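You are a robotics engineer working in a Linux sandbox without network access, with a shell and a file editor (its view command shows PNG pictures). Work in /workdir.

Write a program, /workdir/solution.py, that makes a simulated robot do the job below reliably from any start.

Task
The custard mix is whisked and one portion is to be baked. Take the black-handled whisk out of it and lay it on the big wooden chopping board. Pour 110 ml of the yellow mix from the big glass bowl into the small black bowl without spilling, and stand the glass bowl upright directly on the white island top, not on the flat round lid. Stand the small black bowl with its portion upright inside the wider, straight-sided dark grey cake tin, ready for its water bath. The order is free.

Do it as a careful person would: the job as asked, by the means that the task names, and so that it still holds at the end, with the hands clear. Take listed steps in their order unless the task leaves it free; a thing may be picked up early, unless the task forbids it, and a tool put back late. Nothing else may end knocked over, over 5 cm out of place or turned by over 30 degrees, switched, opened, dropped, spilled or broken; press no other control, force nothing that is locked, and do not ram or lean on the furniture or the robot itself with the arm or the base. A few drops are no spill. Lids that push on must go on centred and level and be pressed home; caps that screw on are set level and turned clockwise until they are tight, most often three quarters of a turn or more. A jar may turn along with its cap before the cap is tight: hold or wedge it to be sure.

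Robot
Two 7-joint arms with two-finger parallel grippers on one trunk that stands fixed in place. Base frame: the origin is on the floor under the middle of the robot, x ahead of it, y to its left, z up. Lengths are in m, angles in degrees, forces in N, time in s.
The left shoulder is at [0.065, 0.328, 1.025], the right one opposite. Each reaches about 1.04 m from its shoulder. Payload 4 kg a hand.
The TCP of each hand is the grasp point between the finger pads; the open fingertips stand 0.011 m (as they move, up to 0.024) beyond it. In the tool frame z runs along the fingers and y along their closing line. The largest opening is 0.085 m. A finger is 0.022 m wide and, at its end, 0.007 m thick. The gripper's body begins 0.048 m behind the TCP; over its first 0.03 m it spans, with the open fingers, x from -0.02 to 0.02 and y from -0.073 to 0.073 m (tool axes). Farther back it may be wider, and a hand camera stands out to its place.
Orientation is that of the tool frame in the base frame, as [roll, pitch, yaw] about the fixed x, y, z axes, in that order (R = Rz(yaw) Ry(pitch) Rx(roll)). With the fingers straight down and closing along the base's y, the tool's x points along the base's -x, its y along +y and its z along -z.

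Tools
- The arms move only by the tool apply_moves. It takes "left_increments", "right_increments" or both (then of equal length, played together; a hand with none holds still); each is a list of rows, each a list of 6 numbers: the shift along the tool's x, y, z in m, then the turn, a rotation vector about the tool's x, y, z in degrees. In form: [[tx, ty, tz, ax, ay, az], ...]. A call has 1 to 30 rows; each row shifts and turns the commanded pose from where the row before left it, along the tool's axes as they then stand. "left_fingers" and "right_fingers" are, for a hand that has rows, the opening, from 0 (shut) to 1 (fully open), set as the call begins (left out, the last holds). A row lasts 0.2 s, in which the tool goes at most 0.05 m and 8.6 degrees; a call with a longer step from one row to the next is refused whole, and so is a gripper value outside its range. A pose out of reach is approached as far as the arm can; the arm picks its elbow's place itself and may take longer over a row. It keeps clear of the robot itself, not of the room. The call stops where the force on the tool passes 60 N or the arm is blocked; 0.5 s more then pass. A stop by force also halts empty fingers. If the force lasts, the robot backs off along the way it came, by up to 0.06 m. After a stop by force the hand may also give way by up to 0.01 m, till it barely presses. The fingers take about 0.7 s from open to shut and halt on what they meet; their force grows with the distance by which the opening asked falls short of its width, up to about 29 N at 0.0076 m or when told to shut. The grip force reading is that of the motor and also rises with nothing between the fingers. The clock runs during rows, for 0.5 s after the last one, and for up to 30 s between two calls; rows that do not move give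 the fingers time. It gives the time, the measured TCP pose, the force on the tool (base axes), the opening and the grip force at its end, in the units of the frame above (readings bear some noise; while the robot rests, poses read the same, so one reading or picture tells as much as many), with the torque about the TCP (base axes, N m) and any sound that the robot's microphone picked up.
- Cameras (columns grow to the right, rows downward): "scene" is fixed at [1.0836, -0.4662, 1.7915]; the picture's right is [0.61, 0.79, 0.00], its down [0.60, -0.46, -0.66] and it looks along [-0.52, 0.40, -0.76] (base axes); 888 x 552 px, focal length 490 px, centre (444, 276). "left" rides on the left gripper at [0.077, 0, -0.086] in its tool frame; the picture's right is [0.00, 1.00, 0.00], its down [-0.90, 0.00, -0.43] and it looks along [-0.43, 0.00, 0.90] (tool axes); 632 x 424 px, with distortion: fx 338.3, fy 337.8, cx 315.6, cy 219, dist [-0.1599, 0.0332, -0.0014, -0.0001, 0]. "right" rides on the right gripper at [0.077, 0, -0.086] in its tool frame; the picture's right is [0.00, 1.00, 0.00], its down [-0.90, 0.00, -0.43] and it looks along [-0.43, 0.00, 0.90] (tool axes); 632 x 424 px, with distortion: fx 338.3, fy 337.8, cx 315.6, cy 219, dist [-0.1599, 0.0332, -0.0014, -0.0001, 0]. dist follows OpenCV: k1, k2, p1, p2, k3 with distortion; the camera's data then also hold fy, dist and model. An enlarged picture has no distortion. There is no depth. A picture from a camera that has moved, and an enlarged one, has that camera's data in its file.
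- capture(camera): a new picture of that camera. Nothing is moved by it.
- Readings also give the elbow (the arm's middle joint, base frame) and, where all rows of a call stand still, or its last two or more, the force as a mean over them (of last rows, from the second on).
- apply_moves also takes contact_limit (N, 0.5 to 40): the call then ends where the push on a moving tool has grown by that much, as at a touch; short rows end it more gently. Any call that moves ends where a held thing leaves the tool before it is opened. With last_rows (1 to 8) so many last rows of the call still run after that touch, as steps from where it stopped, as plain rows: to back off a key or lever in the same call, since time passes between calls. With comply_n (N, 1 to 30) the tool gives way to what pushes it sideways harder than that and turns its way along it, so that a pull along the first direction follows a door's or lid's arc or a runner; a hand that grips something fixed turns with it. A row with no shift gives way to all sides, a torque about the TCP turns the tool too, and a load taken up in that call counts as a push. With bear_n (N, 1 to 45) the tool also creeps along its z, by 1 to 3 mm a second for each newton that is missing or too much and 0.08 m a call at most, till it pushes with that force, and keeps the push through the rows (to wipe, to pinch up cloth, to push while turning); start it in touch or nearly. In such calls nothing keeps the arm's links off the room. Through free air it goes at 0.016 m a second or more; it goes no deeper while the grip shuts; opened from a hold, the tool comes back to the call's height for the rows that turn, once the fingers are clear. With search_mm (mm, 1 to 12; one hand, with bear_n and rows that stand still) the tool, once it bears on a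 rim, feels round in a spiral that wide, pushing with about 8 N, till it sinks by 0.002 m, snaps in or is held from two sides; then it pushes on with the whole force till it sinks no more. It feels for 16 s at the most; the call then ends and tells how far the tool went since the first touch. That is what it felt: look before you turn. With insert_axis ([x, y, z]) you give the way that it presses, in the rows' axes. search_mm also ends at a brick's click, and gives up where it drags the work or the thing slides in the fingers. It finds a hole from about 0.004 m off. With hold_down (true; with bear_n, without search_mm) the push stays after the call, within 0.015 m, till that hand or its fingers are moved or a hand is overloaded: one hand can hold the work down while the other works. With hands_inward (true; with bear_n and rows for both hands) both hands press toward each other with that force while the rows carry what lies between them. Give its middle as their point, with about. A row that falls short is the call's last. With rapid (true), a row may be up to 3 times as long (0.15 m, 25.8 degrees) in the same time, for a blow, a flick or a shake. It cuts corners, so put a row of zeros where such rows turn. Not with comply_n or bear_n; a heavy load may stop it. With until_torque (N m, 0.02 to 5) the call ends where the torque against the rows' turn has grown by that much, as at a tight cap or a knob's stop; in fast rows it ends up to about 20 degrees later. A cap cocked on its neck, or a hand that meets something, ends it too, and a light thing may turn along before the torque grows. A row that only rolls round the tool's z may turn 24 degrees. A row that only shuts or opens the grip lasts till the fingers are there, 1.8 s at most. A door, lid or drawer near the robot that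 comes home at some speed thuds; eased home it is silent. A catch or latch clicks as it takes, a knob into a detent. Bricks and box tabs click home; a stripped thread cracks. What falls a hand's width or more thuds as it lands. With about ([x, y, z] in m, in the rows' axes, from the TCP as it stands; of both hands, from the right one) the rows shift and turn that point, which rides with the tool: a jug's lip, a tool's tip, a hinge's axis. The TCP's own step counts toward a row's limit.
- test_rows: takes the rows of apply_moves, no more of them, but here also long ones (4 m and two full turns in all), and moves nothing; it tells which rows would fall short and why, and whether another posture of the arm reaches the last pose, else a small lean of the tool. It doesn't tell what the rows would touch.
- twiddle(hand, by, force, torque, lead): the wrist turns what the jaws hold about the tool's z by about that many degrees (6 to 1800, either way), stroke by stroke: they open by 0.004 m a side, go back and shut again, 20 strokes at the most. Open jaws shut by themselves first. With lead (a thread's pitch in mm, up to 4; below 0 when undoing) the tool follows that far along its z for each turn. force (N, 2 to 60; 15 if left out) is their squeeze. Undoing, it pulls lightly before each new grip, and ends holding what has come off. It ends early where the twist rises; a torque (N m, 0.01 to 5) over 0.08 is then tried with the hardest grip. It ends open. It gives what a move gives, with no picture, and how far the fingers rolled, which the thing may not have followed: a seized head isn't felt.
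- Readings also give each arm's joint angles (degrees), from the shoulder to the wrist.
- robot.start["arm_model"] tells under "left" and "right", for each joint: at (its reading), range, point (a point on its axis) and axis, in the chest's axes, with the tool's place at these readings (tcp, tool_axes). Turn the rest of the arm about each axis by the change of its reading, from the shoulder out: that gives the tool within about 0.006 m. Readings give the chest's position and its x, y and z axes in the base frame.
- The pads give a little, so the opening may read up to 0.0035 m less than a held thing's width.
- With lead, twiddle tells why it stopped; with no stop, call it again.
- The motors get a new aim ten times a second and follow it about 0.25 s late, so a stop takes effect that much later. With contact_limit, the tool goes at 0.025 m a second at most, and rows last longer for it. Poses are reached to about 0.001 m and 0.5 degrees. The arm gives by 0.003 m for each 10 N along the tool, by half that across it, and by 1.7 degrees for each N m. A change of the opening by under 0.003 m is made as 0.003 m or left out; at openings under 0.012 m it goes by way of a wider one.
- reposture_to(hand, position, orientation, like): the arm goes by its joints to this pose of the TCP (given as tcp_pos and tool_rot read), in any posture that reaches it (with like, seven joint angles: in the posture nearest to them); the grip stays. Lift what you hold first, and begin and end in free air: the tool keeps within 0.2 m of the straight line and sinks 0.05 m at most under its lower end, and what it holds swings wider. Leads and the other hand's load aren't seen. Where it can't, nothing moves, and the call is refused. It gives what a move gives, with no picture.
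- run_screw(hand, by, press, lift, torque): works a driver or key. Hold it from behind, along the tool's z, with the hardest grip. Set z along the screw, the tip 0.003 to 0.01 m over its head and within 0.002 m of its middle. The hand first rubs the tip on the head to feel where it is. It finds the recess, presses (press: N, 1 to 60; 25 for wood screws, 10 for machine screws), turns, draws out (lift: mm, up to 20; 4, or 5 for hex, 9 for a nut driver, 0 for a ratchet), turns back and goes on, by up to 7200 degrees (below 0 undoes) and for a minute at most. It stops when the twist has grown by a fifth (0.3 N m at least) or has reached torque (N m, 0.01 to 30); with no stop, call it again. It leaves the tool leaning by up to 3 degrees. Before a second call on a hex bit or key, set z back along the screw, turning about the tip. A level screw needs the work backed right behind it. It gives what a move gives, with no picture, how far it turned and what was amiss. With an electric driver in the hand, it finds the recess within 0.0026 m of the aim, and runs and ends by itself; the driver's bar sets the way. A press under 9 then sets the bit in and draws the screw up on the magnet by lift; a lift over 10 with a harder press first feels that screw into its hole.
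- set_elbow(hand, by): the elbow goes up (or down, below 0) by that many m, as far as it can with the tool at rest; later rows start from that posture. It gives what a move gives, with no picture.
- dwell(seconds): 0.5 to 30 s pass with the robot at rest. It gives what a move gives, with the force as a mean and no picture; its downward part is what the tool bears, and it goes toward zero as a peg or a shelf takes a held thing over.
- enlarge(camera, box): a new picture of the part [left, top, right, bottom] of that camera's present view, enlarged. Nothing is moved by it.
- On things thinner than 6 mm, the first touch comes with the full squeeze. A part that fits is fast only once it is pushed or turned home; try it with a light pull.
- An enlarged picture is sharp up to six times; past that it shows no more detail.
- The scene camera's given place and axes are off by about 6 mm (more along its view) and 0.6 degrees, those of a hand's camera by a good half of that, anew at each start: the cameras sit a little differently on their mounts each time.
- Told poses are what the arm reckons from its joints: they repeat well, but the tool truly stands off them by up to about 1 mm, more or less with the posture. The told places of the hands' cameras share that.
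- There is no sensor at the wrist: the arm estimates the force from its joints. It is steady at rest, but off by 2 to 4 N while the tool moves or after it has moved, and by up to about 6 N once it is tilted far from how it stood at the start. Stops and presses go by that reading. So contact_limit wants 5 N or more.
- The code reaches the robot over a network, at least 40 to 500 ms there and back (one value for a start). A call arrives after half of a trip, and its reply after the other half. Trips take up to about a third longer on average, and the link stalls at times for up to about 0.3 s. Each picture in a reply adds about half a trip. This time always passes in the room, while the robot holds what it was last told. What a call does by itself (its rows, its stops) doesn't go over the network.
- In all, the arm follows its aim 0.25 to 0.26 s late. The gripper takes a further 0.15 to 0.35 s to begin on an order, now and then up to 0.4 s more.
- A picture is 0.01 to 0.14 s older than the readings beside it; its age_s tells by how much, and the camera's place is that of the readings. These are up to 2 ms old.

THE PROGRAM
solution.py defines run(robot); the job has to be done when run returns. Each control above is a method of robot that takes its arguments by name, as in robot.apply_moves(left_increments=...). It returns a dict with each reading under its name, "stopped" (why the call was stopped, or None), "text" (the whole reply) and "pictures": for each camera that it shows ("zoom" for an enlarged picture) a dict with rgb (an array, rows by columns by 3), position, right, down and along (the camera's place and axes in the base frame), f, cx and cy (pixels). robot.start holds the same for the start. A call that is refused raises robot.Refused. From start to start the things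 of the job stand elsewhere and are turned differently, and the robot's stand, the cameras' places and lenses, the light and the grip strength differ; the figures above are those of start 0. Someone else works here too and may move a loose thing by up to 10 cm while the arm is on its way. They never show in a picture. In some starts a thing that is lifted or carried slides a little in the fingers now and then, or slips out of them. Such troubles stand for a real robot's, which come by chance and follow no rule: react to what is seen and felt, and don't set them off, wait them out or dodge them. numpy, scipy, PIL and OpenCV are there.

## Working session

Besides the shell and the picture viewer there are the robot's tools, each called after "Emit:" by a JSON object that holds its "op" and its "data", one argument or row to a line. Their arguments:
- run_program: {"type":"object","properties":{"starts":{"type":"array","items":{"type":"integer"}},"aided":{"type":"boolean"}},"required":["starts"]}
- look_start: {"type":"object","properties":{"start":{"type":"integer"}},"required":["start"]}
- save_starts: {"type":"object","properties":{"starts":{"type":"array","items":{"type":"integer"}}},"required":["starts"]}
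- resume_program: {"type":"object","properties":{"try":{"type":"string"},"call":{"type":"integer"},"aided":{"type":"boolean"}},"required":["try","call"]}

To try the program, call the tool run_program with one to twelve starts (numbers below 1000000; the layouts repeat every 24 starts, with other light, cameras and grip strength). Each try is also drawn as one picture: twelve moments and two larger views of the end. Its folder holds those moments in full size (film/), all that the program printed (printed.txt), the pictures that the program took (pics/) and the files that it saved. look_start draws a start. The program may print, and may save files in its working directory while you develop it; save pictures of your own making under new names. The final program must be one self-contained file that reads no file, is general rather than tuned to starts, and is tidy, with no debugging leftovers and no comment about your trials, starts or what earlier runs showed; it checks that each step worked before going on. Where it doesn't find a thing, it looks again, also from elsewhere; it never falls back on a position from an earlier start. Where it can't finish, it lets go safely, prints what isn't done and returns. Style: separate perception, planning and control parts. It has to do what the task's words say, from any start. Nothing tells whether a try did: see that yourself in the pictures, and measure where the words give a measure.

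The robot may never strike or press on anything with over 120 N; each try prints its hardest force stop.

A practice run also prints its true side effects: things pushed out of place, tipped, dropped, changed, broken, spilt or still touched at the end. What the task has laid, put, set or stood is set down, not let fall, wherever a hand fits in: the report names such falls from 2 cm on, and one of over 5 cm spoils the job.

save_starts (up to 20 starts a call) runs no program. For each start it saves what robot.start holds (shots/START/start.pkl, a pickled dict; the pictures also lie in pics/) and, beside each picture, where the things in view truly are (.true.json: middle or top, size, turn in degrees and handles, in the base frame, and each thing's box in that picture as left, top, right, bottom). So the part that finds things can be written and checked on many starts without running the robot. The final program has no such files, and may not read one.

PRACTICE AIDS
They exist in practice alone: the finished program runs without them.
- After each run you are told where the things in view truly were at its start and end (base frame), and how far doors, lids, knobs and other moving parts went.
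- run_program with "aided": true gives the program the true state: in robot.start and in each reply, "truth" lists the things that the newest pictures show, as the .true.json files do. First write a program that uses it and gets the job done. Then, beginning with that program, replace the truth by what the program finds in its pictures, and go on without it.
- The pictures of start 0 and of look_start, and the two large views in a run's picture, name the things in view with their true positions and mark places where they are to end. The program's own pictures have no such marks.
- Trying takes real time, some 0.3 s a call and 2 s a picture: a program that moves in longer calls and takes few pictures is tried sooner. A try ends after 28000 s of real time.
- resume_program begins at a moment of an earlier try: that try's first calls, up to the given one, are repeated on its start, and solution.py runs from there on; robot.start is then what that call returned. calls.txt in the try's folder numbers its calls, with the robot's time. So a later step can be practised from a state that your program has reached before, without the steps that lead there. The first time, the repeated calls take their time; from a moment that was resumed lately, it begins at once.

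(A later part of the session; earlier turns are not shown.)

View /workdir/dev/m.png

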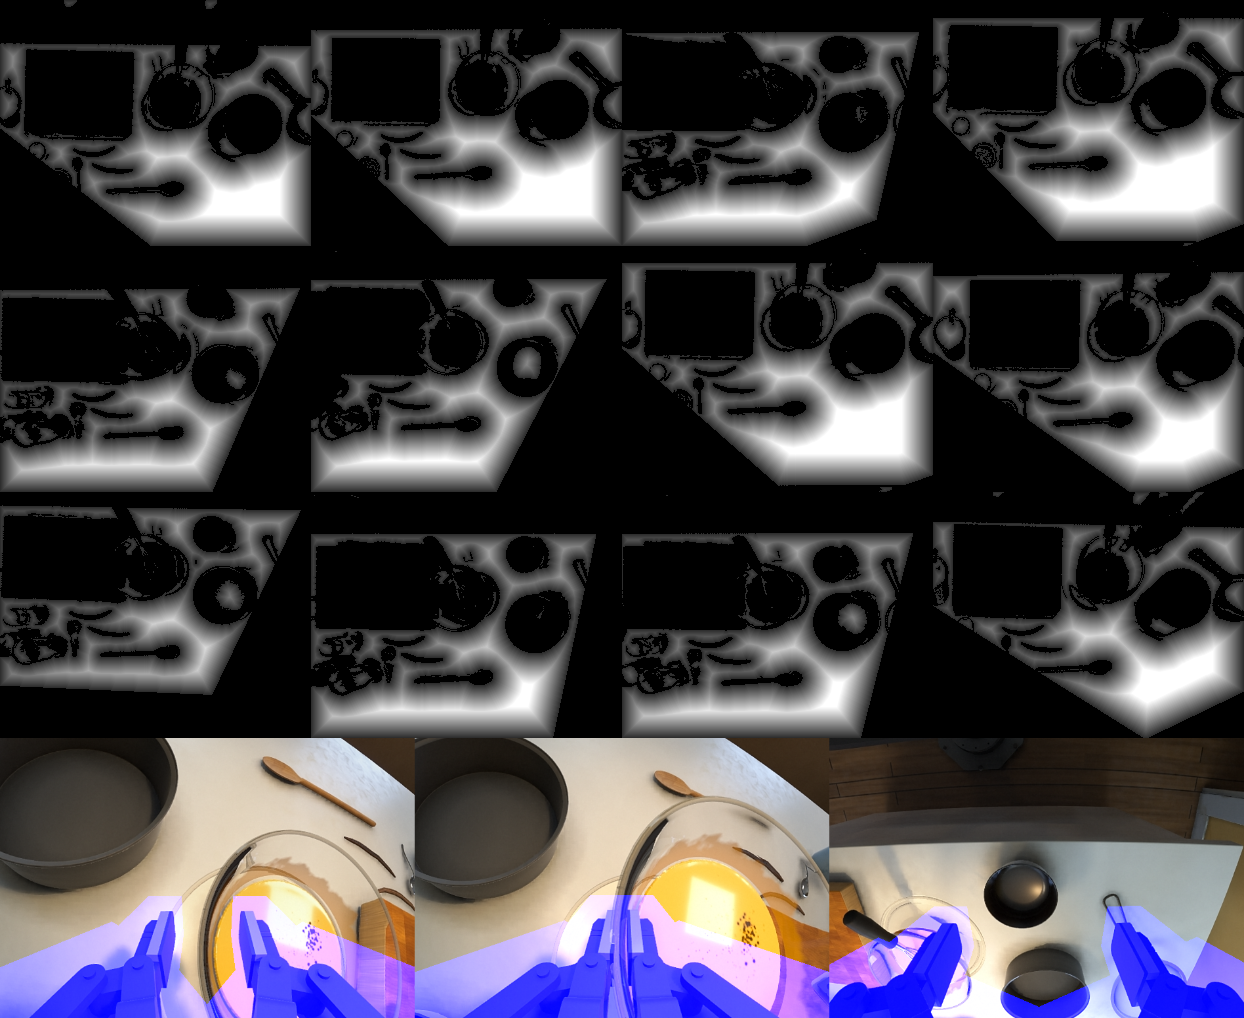

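```bash
cd /workdir; ls; ls src dev runs; cat src/0_head.py
```

```text
dev
pics
runs
shots
solution.py
src
start0
dev:
e1.py
e2.py
e3.py
e4.py
e5.py
e6.py
kin.py
lamp.py
lib0.py
m.png
m0.png
m1.png
m2.png
mont.py
pm.py
pt.py
summ.py
t1.py
t10.py
t2.py
t3.py
t4.py
t5.py
t6.py
t7.py
t8.py
t9.py
vis.py

runs:
002_start0
003_start0
004_start0
005_start0
006_start0
007_start0

src:
0_head.py
1_perception.py
"""Portion the custard: whisk onto the board, 110 ml into the black bowl, both bowls put down.

The glass bowl is too heavy for one pinch on its rim, so both hands carry and tip it, while the
cameras that ride on them watch the level rise in the black bowl.
Poses are 4 x 4 matrices in the base frame; lengths are in m, angles in degrees, volumes in ml.
"""
from collections import namedtuple
from functools import cached_property

import cv2
import numpy as np
from scipy.ndimage import gaussian_filter1d
from scipy.optimize import least_squares
from scipy.spatial.transform import Rotation

# ======================================================================================
# The things of the job, and geometry
# ======================================================================================

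PORTION = 110.0
TOP = 0.910                   # height of the island top
HEADROOM = 1.41               # joints stay below this over the island, where the lamp hangs
HANDS = ("left", "right")
UP = np.array([0.0, 0.0, 1.0])

# Round vessels: (radius, height over the foot) along the outside and the inside, from foot to rim.
Vessel = namedtuple("Vessel", "name outside inside")
GLASS = Vessel("glass bowl",
               np.array([(0.045, 0.0), (0.065, 0.013), (0.078, 0.025), (0.088, 0.035), (0.098, 0.05),
                         (0.106, 0.07), (0.111, 0.086), (0.1168, 0.091)]),
               np.array([(0.035, 0.004), (0.05, 0.008), (0.062, 0.015), (0.075, 0.025), (0.084, 0.035),
                         (0.094, 0.05), (0.102, 0.07), (0.107, 0.085), (0.112, 0.093)]))
BLACK = Vessel("black bowl",
               np.array([(0.041, 0.0), (0.054, 0.028), (0.0634, 0.070)]),
               np.array([(0.040, 0.022), (0.049, 0.026), (0.0530, 0.030), (0.0624, 0.070)]))
TIN = Vessel("cake tin",
             np.array([(0.101, 0.0), (0.1045, 0.074)]),
             np.array([(0.095, 0.004), (0.098, 0.074)]))
LID_RADIUS, LID_FLOOR = 0.134, 0.003
BOARD_SIZE, BOARD_TOP = (0.304, 0.404), TOP + 0.05
HANDLE_LENGTH, HANDLE_WIDTH = 0.112, 0.030
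WHISK_MIDDLE = 0.088          # from the middle of the handle to the middle of the whisk


class Trouble(Exception):
    """A step could not be done."""


def rim_of(vessel):
    """Radius and height of a vessel's rim."""
    return vessel.outside[-1]


def unit(vector):
    vector = np.asarray(vector, float)
    return vector / np.linalg.norm(vector, axis=-1, keepdims=True)


def radial(azimuth):
    """Level unit vectors at the given azimuths."""
    angle = np.radians(azimuth)
    return np.stack([np.cos(angle), np.sin(angle), np.zeros_like(angle)], -1)


def azimuth_of(vector):
    return float(np.degrees(np.arctan2(vector[1], vector[0])))


def level_distance(a, b):
    return np.linalg.norm(np.asarray(a)[..., :2] - np.asarray(b)[..., :2], axis=-1)


def turn(vector):
    return Rotation.from_rotvec(np.asarray(vector, float), degrees=True).as_matrix()


def turn_vector(matrix):
    return Rotation.from_matrix(matrix).as_rotvec(degrees=True)


def tipped(heading, tilt):
    """Axes that face along the heading and are tipped forward by the tilt."""
    return turn([0, 0, heading]) @ turn([0, tilt, 0])


def axes_from(z_axis, x_axis):
    z_axis = unit(z_axis)
    x_axis = unit(x_axis - z_axis * (x_axis @ z_axis))
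    return np.column_stack([x_axis, np.cross(z_axis, x_axis), z_axis])


def pose_of(position, axes=None):
    pose = np.eye(4)
    pose[:3, 3] = position
    if axes is not None:
        pose[:3, :3] = axes
    return pose


def shifted(pose, shift):
    return pose_of(pose[:3, 3] + shift, pose[:3, :3])


def carried(pose, points):
    """Points given in a pose's frame, in the base frame."""
    return np.asarray(points) @ pose[:3, :3].T + pose[:3, 3]


def pose_gap(a, b):
    """Distance and angle between two poses."""
    return np.linalg.norm(a[:3, 3] - b[:3, 3]), np.linalg.norm(turn_vector(a[:3, :3].T @ b[:3, :3]))


def blend(a, b, share):
    step = turn_vector(a[:3, :3].T @ b[:3, :3])
    return pose_of(a[:3, 3] + share * (b[:3, 3] - a[:3, 3]), a[:3, :3] @ turn(share * step))


def rim_frame(vessel, foot, heading=0.0):
    """Pose of the middle of the rim of a vessel that stands upright on the given foot point."""
    return pose_of(foot + rim_of(vessel)[1] * UP, tipped(heading, 0.0))


def tilt_of(pose):
    return float(np.degrees(np.arccos(np.clip(pose[2, 2], -1.0, 1.0))))


def volume_below(vessel, level, tilt=0.0):
    """What a tipped vessel holds under a level, given as a height over the middle of its rim."""
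    heights = np.linspace(vessel.inside[0, 1], vessel.inside[-1, 1], 400)
    radii = np.interp(heights, vessel.inside[:, 1], vessel.inside[:, 0])
    angle = np.radians(max(tilt, 0.2))
    shore = ((heights - rim_of(vessel)[1]) * np.cos(angle) - level) / np.sin(angle)
    share = np.clip(shore / radii, -1.0, 1.0)
    areas = radii ** 2 * (np.arccos(share) - share * np.sqrt(1.0 - share ** 2))
    return float(areas.sum() * (heights[1] - heights[0]) * 1e6)
```

```bash
cd /workdir; cat src/1_perception.py
```

```text
# ======================================================================================
# Perception: from pictures to places and levels
# ======================================================================================

WORK_AREA = (np.array([0.22, -0.62]), np.array([1.05, 0.62]))


def ramp(values, low, high):
    return np.clip((values - low) / (high - low), 0.0, 1.0)


class View:
    """A picture with its camera model. Whatever is hidden or outside the picture reads as NaN."""

    def __init__(self, picture, fingers=()):
        self.rgb = np.asarray(picture["rgb"], np.float32)
        self.origin = np.asarray(picture["position"], float)
        self.axes = np.array([picture["right"], picture["down"], picture["along"]], float)
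        self.focal = np.array([picture["f"], picture.get("fy", picture["f"])], float)
        self.centre = np.array([picture["cx"], picture["cy"]], float)
        self.dist = np.asarray(picture.get("dist", np.zeros(5)), float)
        self.size = np.array(self.rgb.shape[1::-1])
        self.hidden = np.zeros(self.rgb.shape[:2], np.uint8)
        for corners in fingers:
            pixels = self.project(corners, clip=True)
            cv2.fillConvexPoly(self.hidden, cv2.convexHull(pixels.round().astype(np.int32)), 1)

    def project(self, points, clip=False):
        local = (np.asarray(points, float) - self.origin) @ self.axes.T
        flat = local[..., :2] / np.maximum(local[..., 2:], 1e-3)
        spread = (flat ** 2).sum(-1, keepdims=True)
        k1, k2, p1, p2, k3 = self.dist
        near = np.minimum(spread, 2.2)
        skew = 2 * flat.prod(-1, keepdims=True) * [p1, p2] + (near + 2 * flat ** 2) * [p2, p1]
        bent = flat * (1 + near * (k1 + near * (k2 + near * k3))) + np.where(spread < 2.2, skew, 0.0)
        pixels = self.centre + self.focal * bent
        return np.clip(pixels, -1e4, 1e4) if clip else np.where(local[..., 2:] > 0.01, pixels, -1e4)

    def rays(self, pixels):
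        matrix = np.array([[self.focal[0], 0, self.centre[0]], [0, self.focal[1], self.centre[1]], [0, 0, 1]])
        flat = cv2.undistortPoints(np.asarray(pixels, float).reshape(-1, 1, 2), matrix, self.dist)[:, 0]
        return unit(np.column_stack([flat, np.ones(len(flat))]) @ self.axes)

    def sample(self, image, points):
        pixels = np.clip(self.project(points), -1e4, 1e4).astype(np.float32)
        shape = pixels.shape[:-1]
        pixels = pixels.reshape(-1, shape[-1], 2)
        values = cv2.remap(image, pixels, None, cv2.INTER_LINEAR, borderMode=cv2.BORDER_CONSTANT,
                           borderValue=float("nan"))
        return values.reshape(shape)

    def masked(self, image):
        return np.where(self.hidden, np.nan, image).astype(np.float32)

    @cached_property
    def smooth(self):
        return cv2.GaussianBlur(self.rgb, (0, 0), 0.8) + 1.0

    @cached_property
    def white(self):
        """Brightness of the lit island top."""
        return float(np.percentile(self.smooth[::4, ::4].max(-1), 92))

    @cached_property
    def light(self):
        """Logarithm of the brightness, 0 for the lit island top."""
        return self.masked(np.log((self.smooth.max(-1) + 10.0) / (self.white + 10.0)))

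    @cached_property
    def shade(self):
        """Like light, but from all three colours, which shows clear glass against a glaring top."""
        return self.masked(np.log((self.smooth.mean(-1) + 10.0) / (self.white + 10.0)))

    @cached_property
    def yellow(self):
        red, green, blue = cv2.split(self.smooth)
        return self.masked(ramp(green / red, 0.58, 0.66) * ramp(blue / green, 0.70, 0.50)
                           * ramp(red / self.white, 0.25, 0.40))

    @cached_property
    def wood(self):
        red, green, blue = cv2.split(self.smooth)
        return self.masked(ramp(green / red, 0.70, 0.64) * ramp(blue / green, 0.62, 0.52)
                           * ramp(red / self.white, 0.22, 0.32))

    @cached_property
    def busy(self):
        """Strength of the edges, per pixel."""
        shade = np.log(cv2.GaussianBlur(self.smooth.mean(-1), (0, 0), 0.8) + 10.0)
        return self.masked(np.hypot(cv2.Sobel(shade, -1, 1, 0), cv2.Sobel(shade, -1, 0, 1)) / 8.0)

    @cached_property
    def bare(self):
        """1 where the picture shows plain white top."""
        pale = self.smooth.min(-1) > np.maximum(0.38 * self.white, 0.62 * self.smooth.max(-1))
        return self.masked(pale & (np.nan_to_num(self.busy, nan=1.0) < 0.035))


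def finger_corners(tool, opening):
    """Corners of a box around each finger of a hand."""
    gap = opening / 2
    tip = 0.029 - 0.013 * (opening / 0.085) ** 2
    outline = [(0.014, gap - 0.004, tip), (0.014, gap + 0.015, tip), (0.016, gap - 0.004, tip - 0.05),
               (0.016, gap + 0.024, tip - 0.04)]
    links = [(0.016, gap - 0.004, tip - 0.05), (0.024, gap + 0.02, tip - 0.04), (0.024, 0.078, -0.05),
             (0.024, 0.0, -0.05)]
    return [carried(tool, [(end * x, side * y, z) for x, y, z in part for end in (-1, 1)])
            for side in (-1, 1) for part in (outline, links)]


def grid_over(area, step, height):
    xs, ys = (np.arange(low, high + step / 2, step) for low, high in zip(*area))
    return np.stack([*np.meshgrid(xs, ys, indexing="ij"), np.full((len(xs), len(ys)), height)], -1)


def area_around(point, reach):
    return WORK_AREA if point is None else (point[:2] - reach, point[:2] + reach)


def mean_seen(values, unseen):
    """Mean along the last axis, with a fixed value for what is out of sight."""
    return np.nan_to_num(values, nan=unseen).mean(-1)


def best_of(places, scores):
    index = np.unravel_index(np.argmax(scores), scores.shape)
    return places[index].copy(), float(scores[index])


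# ---- rims ----------------------------------------------------------------------------

def rim_rays(view, image, rim, radius, azimuths, reach, least):
    """Rays to the edge near a circle where the image gets brighter outward."""
    offsets = np.linspace(-reach, reach, 41)
    spokes = radial(azimuths)
    profile = view.sample(image, carried(rim, (radius + offsets)[:, None] * spokes[:, None]))
    width = max(1.0, 0.0004 / (offsets[1] - offsets[0]))
    slope = np.nan_to_num(gaussian_filter1d(profile, width, axis=1, order=1, mode="nearest"))
    peak = slope[:, 1:-1].argmax(1) + 1
    rows = np.arange(len(peak))
    before, top, after = (slope[rows, peak + k] for k in (-1, 0, 1))
    fine = np.clip(0.5 * (before - after) / np.minimum(before - 2 * top + after, -1e-9), -1, 1)
    found = offsets[peak] + fine * (offsets[1] - offsets[0])
    strong = top / (offsets[1] - offsets[0]) * 0.001 > least
    return (carried(rim, (radius + found)[:, None] * spokes) - view.origin)[strong]


def plane_radius(origin, rays, rim):
    """How far from the middle of a rim the rays cross its plane."""
    normal, offset = rim[:3, 2], rim[:3, 3] - origin
    return np.linalg.norm(rays * ((offset @ normal) / (rays @ normal))[..., None] - offset, axis=-1)


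def fit_rim(sights, radius, place, slack, reaches, least):
    """Fit a circle to its edges in one or more views.

    sights are (view, image, azimuths); place makes the circle's pose of the unknowns, which start at
    zero and are expected within slack. Returns the pose and the share of the edge that agrees with it.
    """
    slack = np.asarray(slack, float)
    unknowns = np.zeros(len(slack))
    for reach in reaches:
        rim = place(unknowns * slack)
        edges = [(view.origin, rim_rays(view, image, rim, radius, azimuths, reach, least))
                 for view, image, azimuths in sights]

        def misfit(trial):
            pose = place(trial * slack)
            gaps = [plane_radius(origin, rays, pose) - radius for origin, rays in edges]
            return np.concatenate([*gaps, 0.0005 * trial]) * 1000.0

        fit = least_squares(misfit, unknowns, loss="cauchy", f_scale=max(0.4, reach * 120), max_nfev=25)
        unknowns = fit.x
    agreeing = np.sum(np.abs(fit.fun[:-len(slack)]) < 1.3)
    return place(unknowns * slack), agreeing / max(1, sum(len(azimuths) for _, _, azimuths in sights))


# ---- the dark vessels ----------------------------------------------------------------

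def outline_of(view, vessel, feet, azimuths):
    """Outline of upright vessels as seen in the plane of their rim, and where the rim itself forms it."""
    spokes = radial(azimuths)
    radii, heights = vessel.outside.T
    eye = view.origin[2] - feet.reshape(-1, 3)[0, 2]
    scales = (eye - heights[-1]) / (eye - heights)
    middles = view.origin + scales[:, None] * (feet[..., None, :] + heights[:, None] * UP - view.origin)
    widest = (middles @ spokes.T + (scales * radii)[:, None]).argmax(-2)
    middle = np.take_along_axis(middles, widest[..., None], axis=-2)
    return middle + (scales * radii)[widest][..., None] * spokes, widest == len(radii) - 1


def spot_dark_vessel(view, vessel, area, floor=TOP, step=0.008):
    """Likeliest foot point of a dark vessel within an area, and a score from 0 to 1."""
    feet = grid_over(area, step, floor)
    azimuths = np.arange(0.0, 360.0, 12.0)
    outline, _ = outline_of(view, vessel, feet, azimuths)
    margin = step * radial(azimuths)
    outer, inner = view.sample(view.light, outline + margin), view.sample(view.light, outline - margin)
    deeper = view.sample(view.light, outline - 1.8 * margin)
    dark = ramp(np.fmax(inner, deeper), -0.45, -0.75)
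    return best_of(feet, mean_seen(ramp(outer - inner, 0.1, 0.5) * dark, 0.15))


def fit_dark_rim(view, vessel, rim, slack, reaches=(0.010, 0.004, 0.002)):
    """Refine the place of a dark vessel's rim; slack tells how far it may be off along x, y and z."""
    azimuths = np.arange(0.0, 360.0, 3.0)
    radius, height = rim_of(vessel)
    _, against_top = outline_of(view, vessel, rim[:3, 3] - height * UP, azimuths)
    return fit_rim([(view, view.light, azimuths[against_top])], radius,
                   lambda shift: pose_of(rim[:3, 3] + shift), slack, reaches, 0.08)


def find_dark_vessel(view, vessel, near=None, reach=0.15, floor=TOP):
    """Foot point of the black bowl or the cake tin, or None."""
    foot, score = spot_dark_vessel(view, vessel, area_around(near, reach), floor)
    if score < 0.4:
        return None
    rim, agreeing = fit_dark_rim(view, vessel, rim_frame(vessel, foot), (0.02, 0.02, 1e-5))
    return np.append(rim[:2, 3], floor) if agreeing > 0.3 else None


# ---- the glass bowl ------------------------------------------------------------------

def spot_custard(view, area):
    """Middle of the round yellow pool in the glass bowl, and a score from 0 to 1."""
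    places = grid_over(area, 0.008, TOP + 0.04)
    spokes = radial(np.arange(0.0, 360.0, 20.0))
    pool = np.concatenate([radius * spokes for radius in (0.03, 0.055, 0.072)])
    around = np.concatenate([radius * spokes for radius in (0.10, 0.125)])
    inside = mean_seen(view.sample(view.yellow, places[..., None, :] + pool), 0.3)
    outside = mean_seen(view.sample(view.yellow, places[..., None, :] + around), 0.15)
    return best_of(places, inside - outside)


def fit_standing_glass(view, foot, reach):
    """Foot point of the upright glass bowl by its rim, looked for near a guess, and the share seen."""
    radius, height = rim_of(GLASS)
    azimuths = np.arange(0.0, 360.0, 3.0)
    spokes = radial(azimuths)
    rims = grid_over(area_around(foot, reach), 0.002, foot[2] + height)
    outer, band, inner = (view.sample(view.shade, rims[..., None, :] + (radius + offset) * spokes)
                          for offset in (0.003, -0.002, -0.009))
    middle, _ = best_of(rims, mean_seen(ramp(outer - band, 0.0, 0.12) * (1 + ramp(inner - band, 0.0, 0.1)), 0.2))
    rim, agreeing = fit_rim([(view, view.shade, azimuths)], radius, lambda shift: pose_of(middle + shift),
                            (0.01, 0.01, 1e-5), (0.004, 0.003), 0.015)
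    return np.append(rim[:2, 3], foot[2]), agreeing


def find_glass(view, near=None, reach=0.15, floor=TOP + LID_FLOOR):
    """Foot point of the glass bowl, or None."""
    pool, score = spot_custard(view, area_around(near, reach))
    if score < 0.35:
        return None
    foot, agreeing = fit_standing_glass(view, np.append(pool[:2], floor), 0.03)
    return foot if agreeing > 0.2 else None


def fit_held_glass(views, rim):
    """Pose of the glass bowl's rim between the two hands, from its front as their cameras see it."""
    arcs = {"left": np.arange(-75.0, 50.0, 2.0), "right": np.arange(-50.0, 75.0, 2.0)}
    sights = [(views[hand], views[hand].shade, arcs[hand]) for hand in HANDS]
    radius = rim_of(GLASS)[0]
    pivot = pose_of([-0.028, 0.0, -0.008])

    def place(unknowns):
        return rim @ pivot @ pose_of(unknowns[:3], turn([*unknowns[3:], 0.0])) @ np.linalg.inv(pivot)

    def band_score(pose):
        total = 0.0
        for view, image, azimuths in sights:
            offsets = np.array([0.003, -0.002, -0.009])[:, None, None]
            outer, band, inner = view.sample(image, carried(pose, (radius + offsets) * radial(azimuths)))
            total += mean_seen(ramp(outer - band, 0.0, 0.12) * (1 + ramp(inner - band, 0.0, 0.1)), 0.0)
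        return total

    trials = [np.array([0.0, 0.0, sink, 0.0, pitch]) for sink in (0.003, 0.0, -0.003, -0.006, -0.01)
              for pitch in np.arange(-9.0, 12.1, 1.0)]
    first = max(trials, key=lambda unknowns: band_score(place(unknowns)))
    return fit_rim(sights, radius, lambda unknowns: place(first + unknowns), (0.004, 0.002, 0.004, 2.0, 4.0),
                   (0.007, 0.004, 0.003), 0.015)


# ---- levels --------------------------------------------------------------------------

def shore_heights(view, image, vessel, rim, azimuths, least, cover=None):
    """Heights over the rim's middle at which the custard meets the wall, one for each clear azimuth."""
    heights = np.arange(vessel.inside[0, 1], vessel.inside[-1, 1], 0.0002)
    radii = np.interp(heights, vessel.inside[:, 1], vessel.inside[:, 0])
    wall = carried(rim, radii[:, None] * radial(azimuths)[:, None] + (heights - rim_of(vessel)[1])[:, None] * UP)
    rays = wall - view.origin
    clear = plane_radius(view.origin, rays, rim) < vessel.inside[-1, 0] + 0.0005
    if cover is not None:
        clear &= plane_radius(view.origin, rays, cover) > rim_of(GLASS)[0] + 0.005
    profile = np.where(clear, view.sample(image, wall), np.nan)
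    fall = np.nan_to_num(-gaussian_filter1d(profile, 3.0, axis=1, order=1, mode="nearest")) * 7.5
    peak = fall.argmax(1)
    rows = np.arange(len(peak))
    below = view.sample(view.yellow, wall[rows, np.maximum(peak - 12, 0)])
    sound = (fall[rows, peak] > least) & (np.nan_to_num(below) > 0.5)
    return wall[rows, peak, 2][sound] - rim[2, 3]


def custard_in_glass(views, rim):
    """Volume of custard in the held glass bowl, or None."""
    arcs = {"left": np.arange(-50.0, 15.0, 2.0), "right": np.arange(-15.0, 50.0, 2.0)}
    shore = np.concatenate([shore_heights(views[hand], views[hand].yellow, GLASS, rim, arcs[hand], 0.25)
                            for hand in HANDS])
    return volume_below(GLASS, np.median(shore), tilt_of(rim)) if len(shore) > 15 else None


def custard_in_black_bowl(view, rim, glass=None):
    """The black bowl's rim (None if it is not there) and what the bowl holds (None until the floor is covered)."""
    rim, agreeing = fit_dark_rim(view, BLACK, rim, (0.02, 0.02, 0.01))
    if agreeing < 0.3:
        return None, None
    red, green, blue = cv2.split(view.smooth)
    glow = view.masked(np.log(red + 0.5 * np.maximum(green - blue, 0.0) + 25.0))
    azimuths = azimuth_of(rim[:3, 3] - view.origin) + np.arange(-80.0, 80.1, 2.0)
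    shore = shore_heights(view, glow, BLACK, rim, azimuths, 0.15, glass)
    if len(shore) < 12:
        return rim, None
    level = np.median(shore)
    close = shore[np.abs(shore - level) < 0.0012]
    return rim, volume_below(BLACK, close.mean()) if len(close) > max(9, 0.4 * len(shore)) else None


# ---- the board, the whisk and the free top -------------------------------------------

def find_board(view, near=None, reach=0.15, least=0.45):
    """Pose of the middle of the chopping board's top, with x across its short side, or None."""
    low, high = area_around(near, reach)
    step = 0.008
    half = np.linalg.norm(high - low) / 2 + 0.3
    square = grid_over((np.full(2, -half), np.full(2, half)), step, 0.0)
    inner = tuple(int(side / step) // 2 * 2 + 1 for side in BOARD_SIZE[::-1])
    outer = tuple(cells + 12 for cells in inner)
    best = (least, None)
    for heading in np.arange(-90.0, 90.0, 3.0):
        axes = tipped(heading, 0.0)
        places = carried(pose_of(np.append((low + high) / 2, BOARD_TOP), axes), square)
        wood = np.nan_to_num(view.sample(view.wood, places), nan=0.3)
        on, around = (cv2.boxFilter(wood, -1, size, normalize=False) for size in (inner, outer))
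        scores = on / np.prod(inner) - 0.5 * (around - on) / (np.prod(outer) - np.prod(inner))
        within = np.all((places[..., :2] >= low) & (places[..., :2] <= high), -1)
        middle, score = best_of(places, np.where(within, scores, 0.0))
        if score > best[0]:
            best = (score, pose_of(middle, axes))
    return best[1]


def dark_bars(view, darkest, distance):
    """Thick, dark, oblong blobs: the rays to the two ends of each, and its width as an angle."""
    dark = (np.nan_to_num(view.light, nan=0.0) < darkest).astype(np.uint8)
    size = int(0.016 * view.focal[0] / distance) // 2 * 2 + 1
    dark = cv2.morphologyEx(dark, cv2.MORPH_CLOSE, np.ones((5, 5), np.uint8))
    dark = cv2.morphologyEx(dark, cv2.MORPH_OPEN, cv2.getStructuringElement(cv2.MORPH_ELLIPSE, (size, size)))
    bars = []
    for contour in cv2.findContours(dark, cv2.RETR_EXTERNAL, cv2.CHAIN_APPROX_NONE)[0]:
        pixels = contour[:, 0].astype(float)
        if pixels.min() < 2 or np.any(pixels.max(0) > view.size - 3):
            continue
        local = view.rays(pixels) @ view.axes.T
        flat = local[:, :2] / local[:, 2:]
        middle = flat.mean(0)
        along, across = np.linalg.svd(flat - middle, full_matrices=False)[2]
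        length, width = (flat - middle) @ along, (flat - middle) @ across
        if np.ptp(length) > 1.8 * np.ptp(width):
            inset = 0.25 * np.ptp(width)
            ends = [np.append(middle + along * end, 1.0) for end in (length.min() + inset, length.max() - inset)]
            bars.append((unit(np.array(ends) @ view.axes), np.ptp(width)))
    return bars


def meeting_point(origins, rays):
    """The point nearest to two rays, and how far apart they pass."""
    depths = np.linalg.lstsq(np.column_stack([rays[0], -rays[1]]), origins[1] - origins[0], rcond=None)[0]
    points = [origin + depth * ray for origin, depth, ray in zip(origins, depths, rays)]
    return (points[0] + points[1]) / 2, np.linalg.norm(points[0] - points[1])


def find_whisk(views, height):
    """Middle of the whisk's handle and the direction toward its wires, from two views; or None."""
    origins = [view.origin for view in views]
    best = (3.0, None)
    for darkest in (-0.75, -0.95, -1.15):
        first, second = (dark_bars(view, darkest, view.origin[2] - height) for view in views)
        for (rays_a, width), (rays_b, _) in ((a, b) for a in first for b in second):
            for rays_c in (rays_b, rays_b[::-1]):
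                ends, gaps = zip(*(meeting_point(origins, pair) for pair in zip(rays_a, rays_c)))
                middle = (ends[0] + ends[1]) / 2
                thickness = width * ((middle - origins[0]) @ views[0].axes[2])
                misfit = np.linalg.norm([max(gaps) / 0.004, (thickness - HANDLE_WIDTH) / 0.005,
                                         (np.linalg.norm(ends[1] - ends[0]) + 0.012 - HANDLE_LENGTH) / 0.008])
                if misfit < best[0] and TOP < middle[2] < TOP + 0.22:
                    best = (misfit, (middle, unit(ends[1] - ends[0])))
    if best[1] is None:
        return None
    middle, axis = best[1]
    if abs(axis[2]) > 0.25:
        return middle, -np.sign(axis[2]) * axis

    def wires(direction):
        places = middle + np.linspace(0.065, 0.11, 20)[:, None, None] * direction
        places = places + np.linspace(-0.012, 0.012, 25)[:, None] * unit(np.cross(UP, direction))
        return sum(np.nan_to_num(view.sample(view.busy, places), nan=0.03).max(1).mean() for view in views)

    return middle, max((axis, -axis), key=wires)


def clearance_map(views):
    """Places on the island top, and how far each is from anything that is not plain top."""
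    step = 0.004
    places = grid_over((WORK_AREA[0], WORK_AREA[1] + [0.15, 0.0]), step, TOP)
    bare = np.any([np.nan_to_num(view.sample(view.bare, places)) > 0.5 for view in views], axis=0)
    count, labels, stats, _ = cv2.connectedComponentsWithStats((~bare).astype(np.uint8))
    bare |= (stats[:, cv2.CC_STAT_AREA] < 8)[labels]
    padded = np.pad(bare, 1).astype(np.uint8)
    return places, step * cv2.distanceTransform(padded, cv2.DIST_L2, 5)[1:-1, 1:-1]
```

```bash
cd /workdir; cat dev/lib0.py; cat dev/kin.py; cat dev/pt.py; cat dev/pm.py
```

```text
import numpy as np, pickle, json
from scipy.spatial.transform import Rotation as Rot
def rpy(a): return Rot.from_euler('xyz',a,degrees=True).as_matrix()
def rv(v): return Rot.from_rotvec(np.asarray(v,float),degrees=True).as_matrix()
def unit(v): v=np.asarray(v,float); return v/np.linalg.norm(v)
def frame(z,x):
    z=unit(z); x=np.asarray(x,float); x=unit(x-z*(x@z)); return np.column_stack([x,np.cross(z,x),z])
DOWN=frame([0,0,-1],[-1,0,0])
class Bot:
    def __init__(s,robot):
        s.r=robot; s.last=robot.start; s.n=0
        s.cmd={h:s.meas(h) for h in('left','right')}
        s.truth={}; s.upd(robot.start)
    def upd(s,r):
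        for t in r.get('truth') or []:
            s.truth[t['name']+('' if 'centre' in t else '_top')]=t
    def meas(s,h): return np.array(s.last[h+'_tcp_pos']),rpy(s.last[h+'_tool_rot'])
    def rows(s,h,poses):
        p,R=s.cmd[h]; out=[]
        for q,Q in poses:
            out.append([*map(float,R.T@(q-p)),*map(float,Rot.from_matrix(R.T@Q).as_rotvec(degrees=True))]); p,R=q,Q
        return out
    def line(s,h,q,Q,v=0.04,w=7,n=None,start=None):
        p,R=start or s.cmd[h]; q=np.array(q,float); Q=R if Q is None else Q
        a=Rot.from_matrix(R.T@Q).as_rotvec(degrees=True)
        n=n or max(1,int(np.ceil(max(np.linalg.norm(q-p)/v,np.linalg.norm(a)/w))))
        return [(p+(q-p)*k/n,R@rv(a*k/n)) for k in range(1,n+1)]
    def play(s,paths,fingers={},**kw):
        n=max(len(v) for v in paths.values())
        for i in range(0,n,30):
            a=dict(kw)
            for h,ps in paths.items():
                ps=(ps+[ps[-1]]*n)[:n][i:i+30]
                a[h+'_increments']=s.rows(h,ps); s.cmd[h]=ps[-1]
                if h in fingers: a[h+'_fingers']=fingers[h]
            s.last=r=s.r.apply_moves(**a); s.upd(r); s.n+=1
            if r['stopped']:
                print('STOPPED',r['stopped'])
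                for h in paths: s.cmd[h]=s.meas(h)
                break
            for h in paths:
                if np.linalg.norm(s.meas(h)[0]-s.cmd[h][0])>0.015:
                    print('SHORT',s.extra(r)); s.say(h); s.cmd[h]=s.meas(h)
        if s.extra(r): print('   >>',s.extra(r))
        for h in paths: s.say(h)
        return r
    def extra(s,r): return [l for l in r['text'].split('\n') if not l.startswith(('left_','right_','time_s','chest','left joints allow','right joints allow'))]
    def tr(s,*names):
        for n in names:
            t=s.truth.get(n); print('   truth',n,t and {k:v for k,v in t.items() if k not in('name','size','box')})
    def say(s,h):
        r=s.last;p,R=s.meas(h)
        print(s.n,h[0],'t',r['time_s'],'p',p,'err',np.round((p-s.cmd[h][0])*1e3,1),np.round(Rot.from_matrix(R@s.cmd[h][1].T).as_rotvec(degrees=True),1),'F',r[h+'_contact_force'],'M',r[h+'_moment'],'w',r[h+'_grip_width'],r[h+'_grip_force'],'J',r[h+'_joint angles'])
    def go(s,h,q,Q=None,f=None,v=0.04,w=7,**kw):
        return s.play({h:s.line(h,q,Q,v,w)},{} if f is None else {h:f},**kw)
    def grip(s,h,f,n=5): return s.play({h:[s.cmd[h]]*n},{h:f})
    def snap(s,cam,name,box=None):
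        r=s.r.capture(camera=cam) if box is None else s.r.enlarge(camera=cam,box=box)
        s.upd(r); s.n+=1
        p=r['pictures'][cam if box is None else 'zoom']
        pickle.dump((p,r.get('truth'),{k:v for k,v in s.last.items() if k not in('pictures',)}),open(name+'.pkl','wb')); return p
    def look(s,h,target,dist,az,el,roll=0):
        # camera at azimuth az / elevation el from the target
        d=-np.array([np.cos(np.radians(el))*np.cos(np.radians(az)),np.cos(np.radians(el))*np.sin(np.radians(az)),np.sin(np.radians(el))])
        right=np.array([np.sin(np.radians(az)),-np.cos(np.radians(az)),0.])
        C=np.column_stack([right,np.cross(d,right),d])@rv([0,0,roll])
        Ct=np.column_stack([[0,1,0],[-.9023,0,-.4312],[-.4312,0,.9023]])
        R=C@Ct.T; R=Rot.from_matrix(R).as_matrix()
        return np.array(target)-d*dist-R@np.array([.077,0,-.086]),R
Z=np.array([0,0,1.])
def rimgrip(phi,psi,side=1,depth=.011):
    r=np.array([np.cos(np.radians(phi)),np.sin(np.radians(phi)),0]);l=np.radians(19)
    w=-Z*np.cos(l)-r*np.sin(l);t=np.cross(Z,r);t*=np.sign(t[0]);s=np.radians(psi)
    return .1075*r-depth*Z,frame(w*np.cos(s)+t*np.sin(s),side*(t*np.cos(s)-w*np.sin(s))),w
def repost(b,h,p,R,like=None):
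    kw={} if like is None else dict(like=like)
    b.last=r=b.r.reposture_to(hand=h,position=list(map(float,p)),orientation=list(map(float,Rot.from_matrix(R).as_euler('xyz',degrees=True))),**kw)
    b.cmd[h]=(np.array(p),R); b.n+=1; print('repost',b.extra(r)); b.say(h)
class Two:
    def __init__(s,b,G): s.b=b; s.G=G
    def pose(s,st): 
        B=rv([0,0,st[3]])@rv([0,st[4],0]); return np.array(st[:3])-B@[.1165,0,0],B
    def paths(s,sts):
        return {h:[(c+B@s.G[h][0],B@s.G[h][1]) for c,B in map(s.pose,sts)] for h in s.G}
    def to(s,st,v=.015,w=2.5,hold=0,**kw):
        a=np.array(s.st,float);st=np.array(st,float)
        n=max(1,int(np.ceil(max(np.linalg.norm(st[:3]-a[:3])/v,abs(st[3:]-a[3:]).max()/w)*1.5)))
        u=np.arange(1,n+1)/n;u=(1-np.cos(np.pi*u))/2
        s.st=st
        return s.b.play(s.paths([a+(st-a)*k for k in u]+[st]*hold),**kw)
class Kin:
    def __init__(s,start,h):
        m=start['arm_model'][h]; c=np.array(start['chest position'])
        s.at=np.radians(m['at']); s.lim=np.radians(m['range']); s.pt=np.array(m['point'])+c
        s.ax=np.array([unit(a) for a in m['axis']]); s.p0=np.array(m['tcp'])+c
        s.R0=Rot.from_matrix(np.array(m['tool_axes']).T).as_matrix()
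    def fk(s,q):
        R=np.eye(3);t=np.zeros(3);P=[];A=[]
        Qs=Rot.from_rotvec(s.ax*(q-s.at)[:,None]).as_matrix()
        for i in range(7):
            P.append(R@s.pt[i]+t);A.append(R@s.ax[i])
            t=t+R@(s.pt[i]-Qs[i]@s.pt[i]);R=R@Qs[i]
        return R@s.p0+t,R@s.R0,np.array(P),np.array(A)
    def ik(s,p,R,q,it=80):
        q=np.array(q,float); mid=s.lim.mean(1); half=(s.lim[:,1]-s.lim[:,0])/2
        for k in range(it):
            x,X,P,A=s.fk(q)
            e=np.r_[p-x,0.3*Rot.from_matrix(R@X.T).as_rotvec()]
            J=np.vstack([np.cross(A,x-P).T,0.3*A.T])
            Ji=J.T@np.linalg.inv(J@J.T+1e-4*np.eye(6))
            u=(q-mid)/half
            g=-0.25*u**9 if k<it-10 else 0*u
            dq=Ji@e+(np.eye(7)-Ji@J)@g
            dq*=min(1,0.3/max(1e-9,abs(dq).max()))
            q=np.clip(q+dq,s.lim[:,0],s.lim[:,1])
            if abs(dq).max()<1e-3: break
        x,X,P,A=s.fk(q)
        e=np.linalg.norm(np.r_[p-x,0.3*Rot.from_matrix(R@X.T).as_rotvec()])
        return q,e,np.degrees(np.minimum(q-s.lim[:,0],s.lim[:,1]-q)).min()
import pickle,json,time,sys,glob
exec(open('src/0_head.py').read());exec(open('src/1_perception.py').read())
np.set_printoptions(suppress=True,precision=1,linewidth=170)
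def tool(s,h): return pose_of(s[h+'_tcp_pos'],Rotation.from_euler('xyz',s[h+'_tool_rot'],degrees=True).as_matrix())
def hv(p,s,h): return View(p,finger_corners(tool(s,h),s[h+'_grip_width']))
def err(a,b): return 'none' if a is None else str(((np.array(a)[:2]-np.array(b)[:2])*1e3).round().astype(int))
import sys,cv2,numpy as np,pickle
out,cols,H,d=sys.argv[1],int(sys.argv[2]),int(sys.argv[3]),sys.argv[4]
ims=[]
for n in sys.argv[5:]:
    i=pickle.load(open(f'{d}/{n}.pkl','rb'))[0]['rgb'][...,::-1]
    i=cv2.resize(i,(int(i.shape[1]*H/i.shape[0]),H),interpolation=cv2.INTER_AREA).copy()
    cv2.putText(i,n,(5,18),0,.6,(0,0,255),2);ims.append(i)
W=max(i.shape[1] for i in ims)
ims=[np.pad(i,((0,0),(0,W-i.shape[1]),(0,0))) for i in ims]
while len(ims)%cols: ims.append(np.zeros_like(ims[0]))
cv2.imwrite(out,np.vstack([np.hstack(ims[k:k+cols]) for k in range(0,len(ims),cols)]))
```

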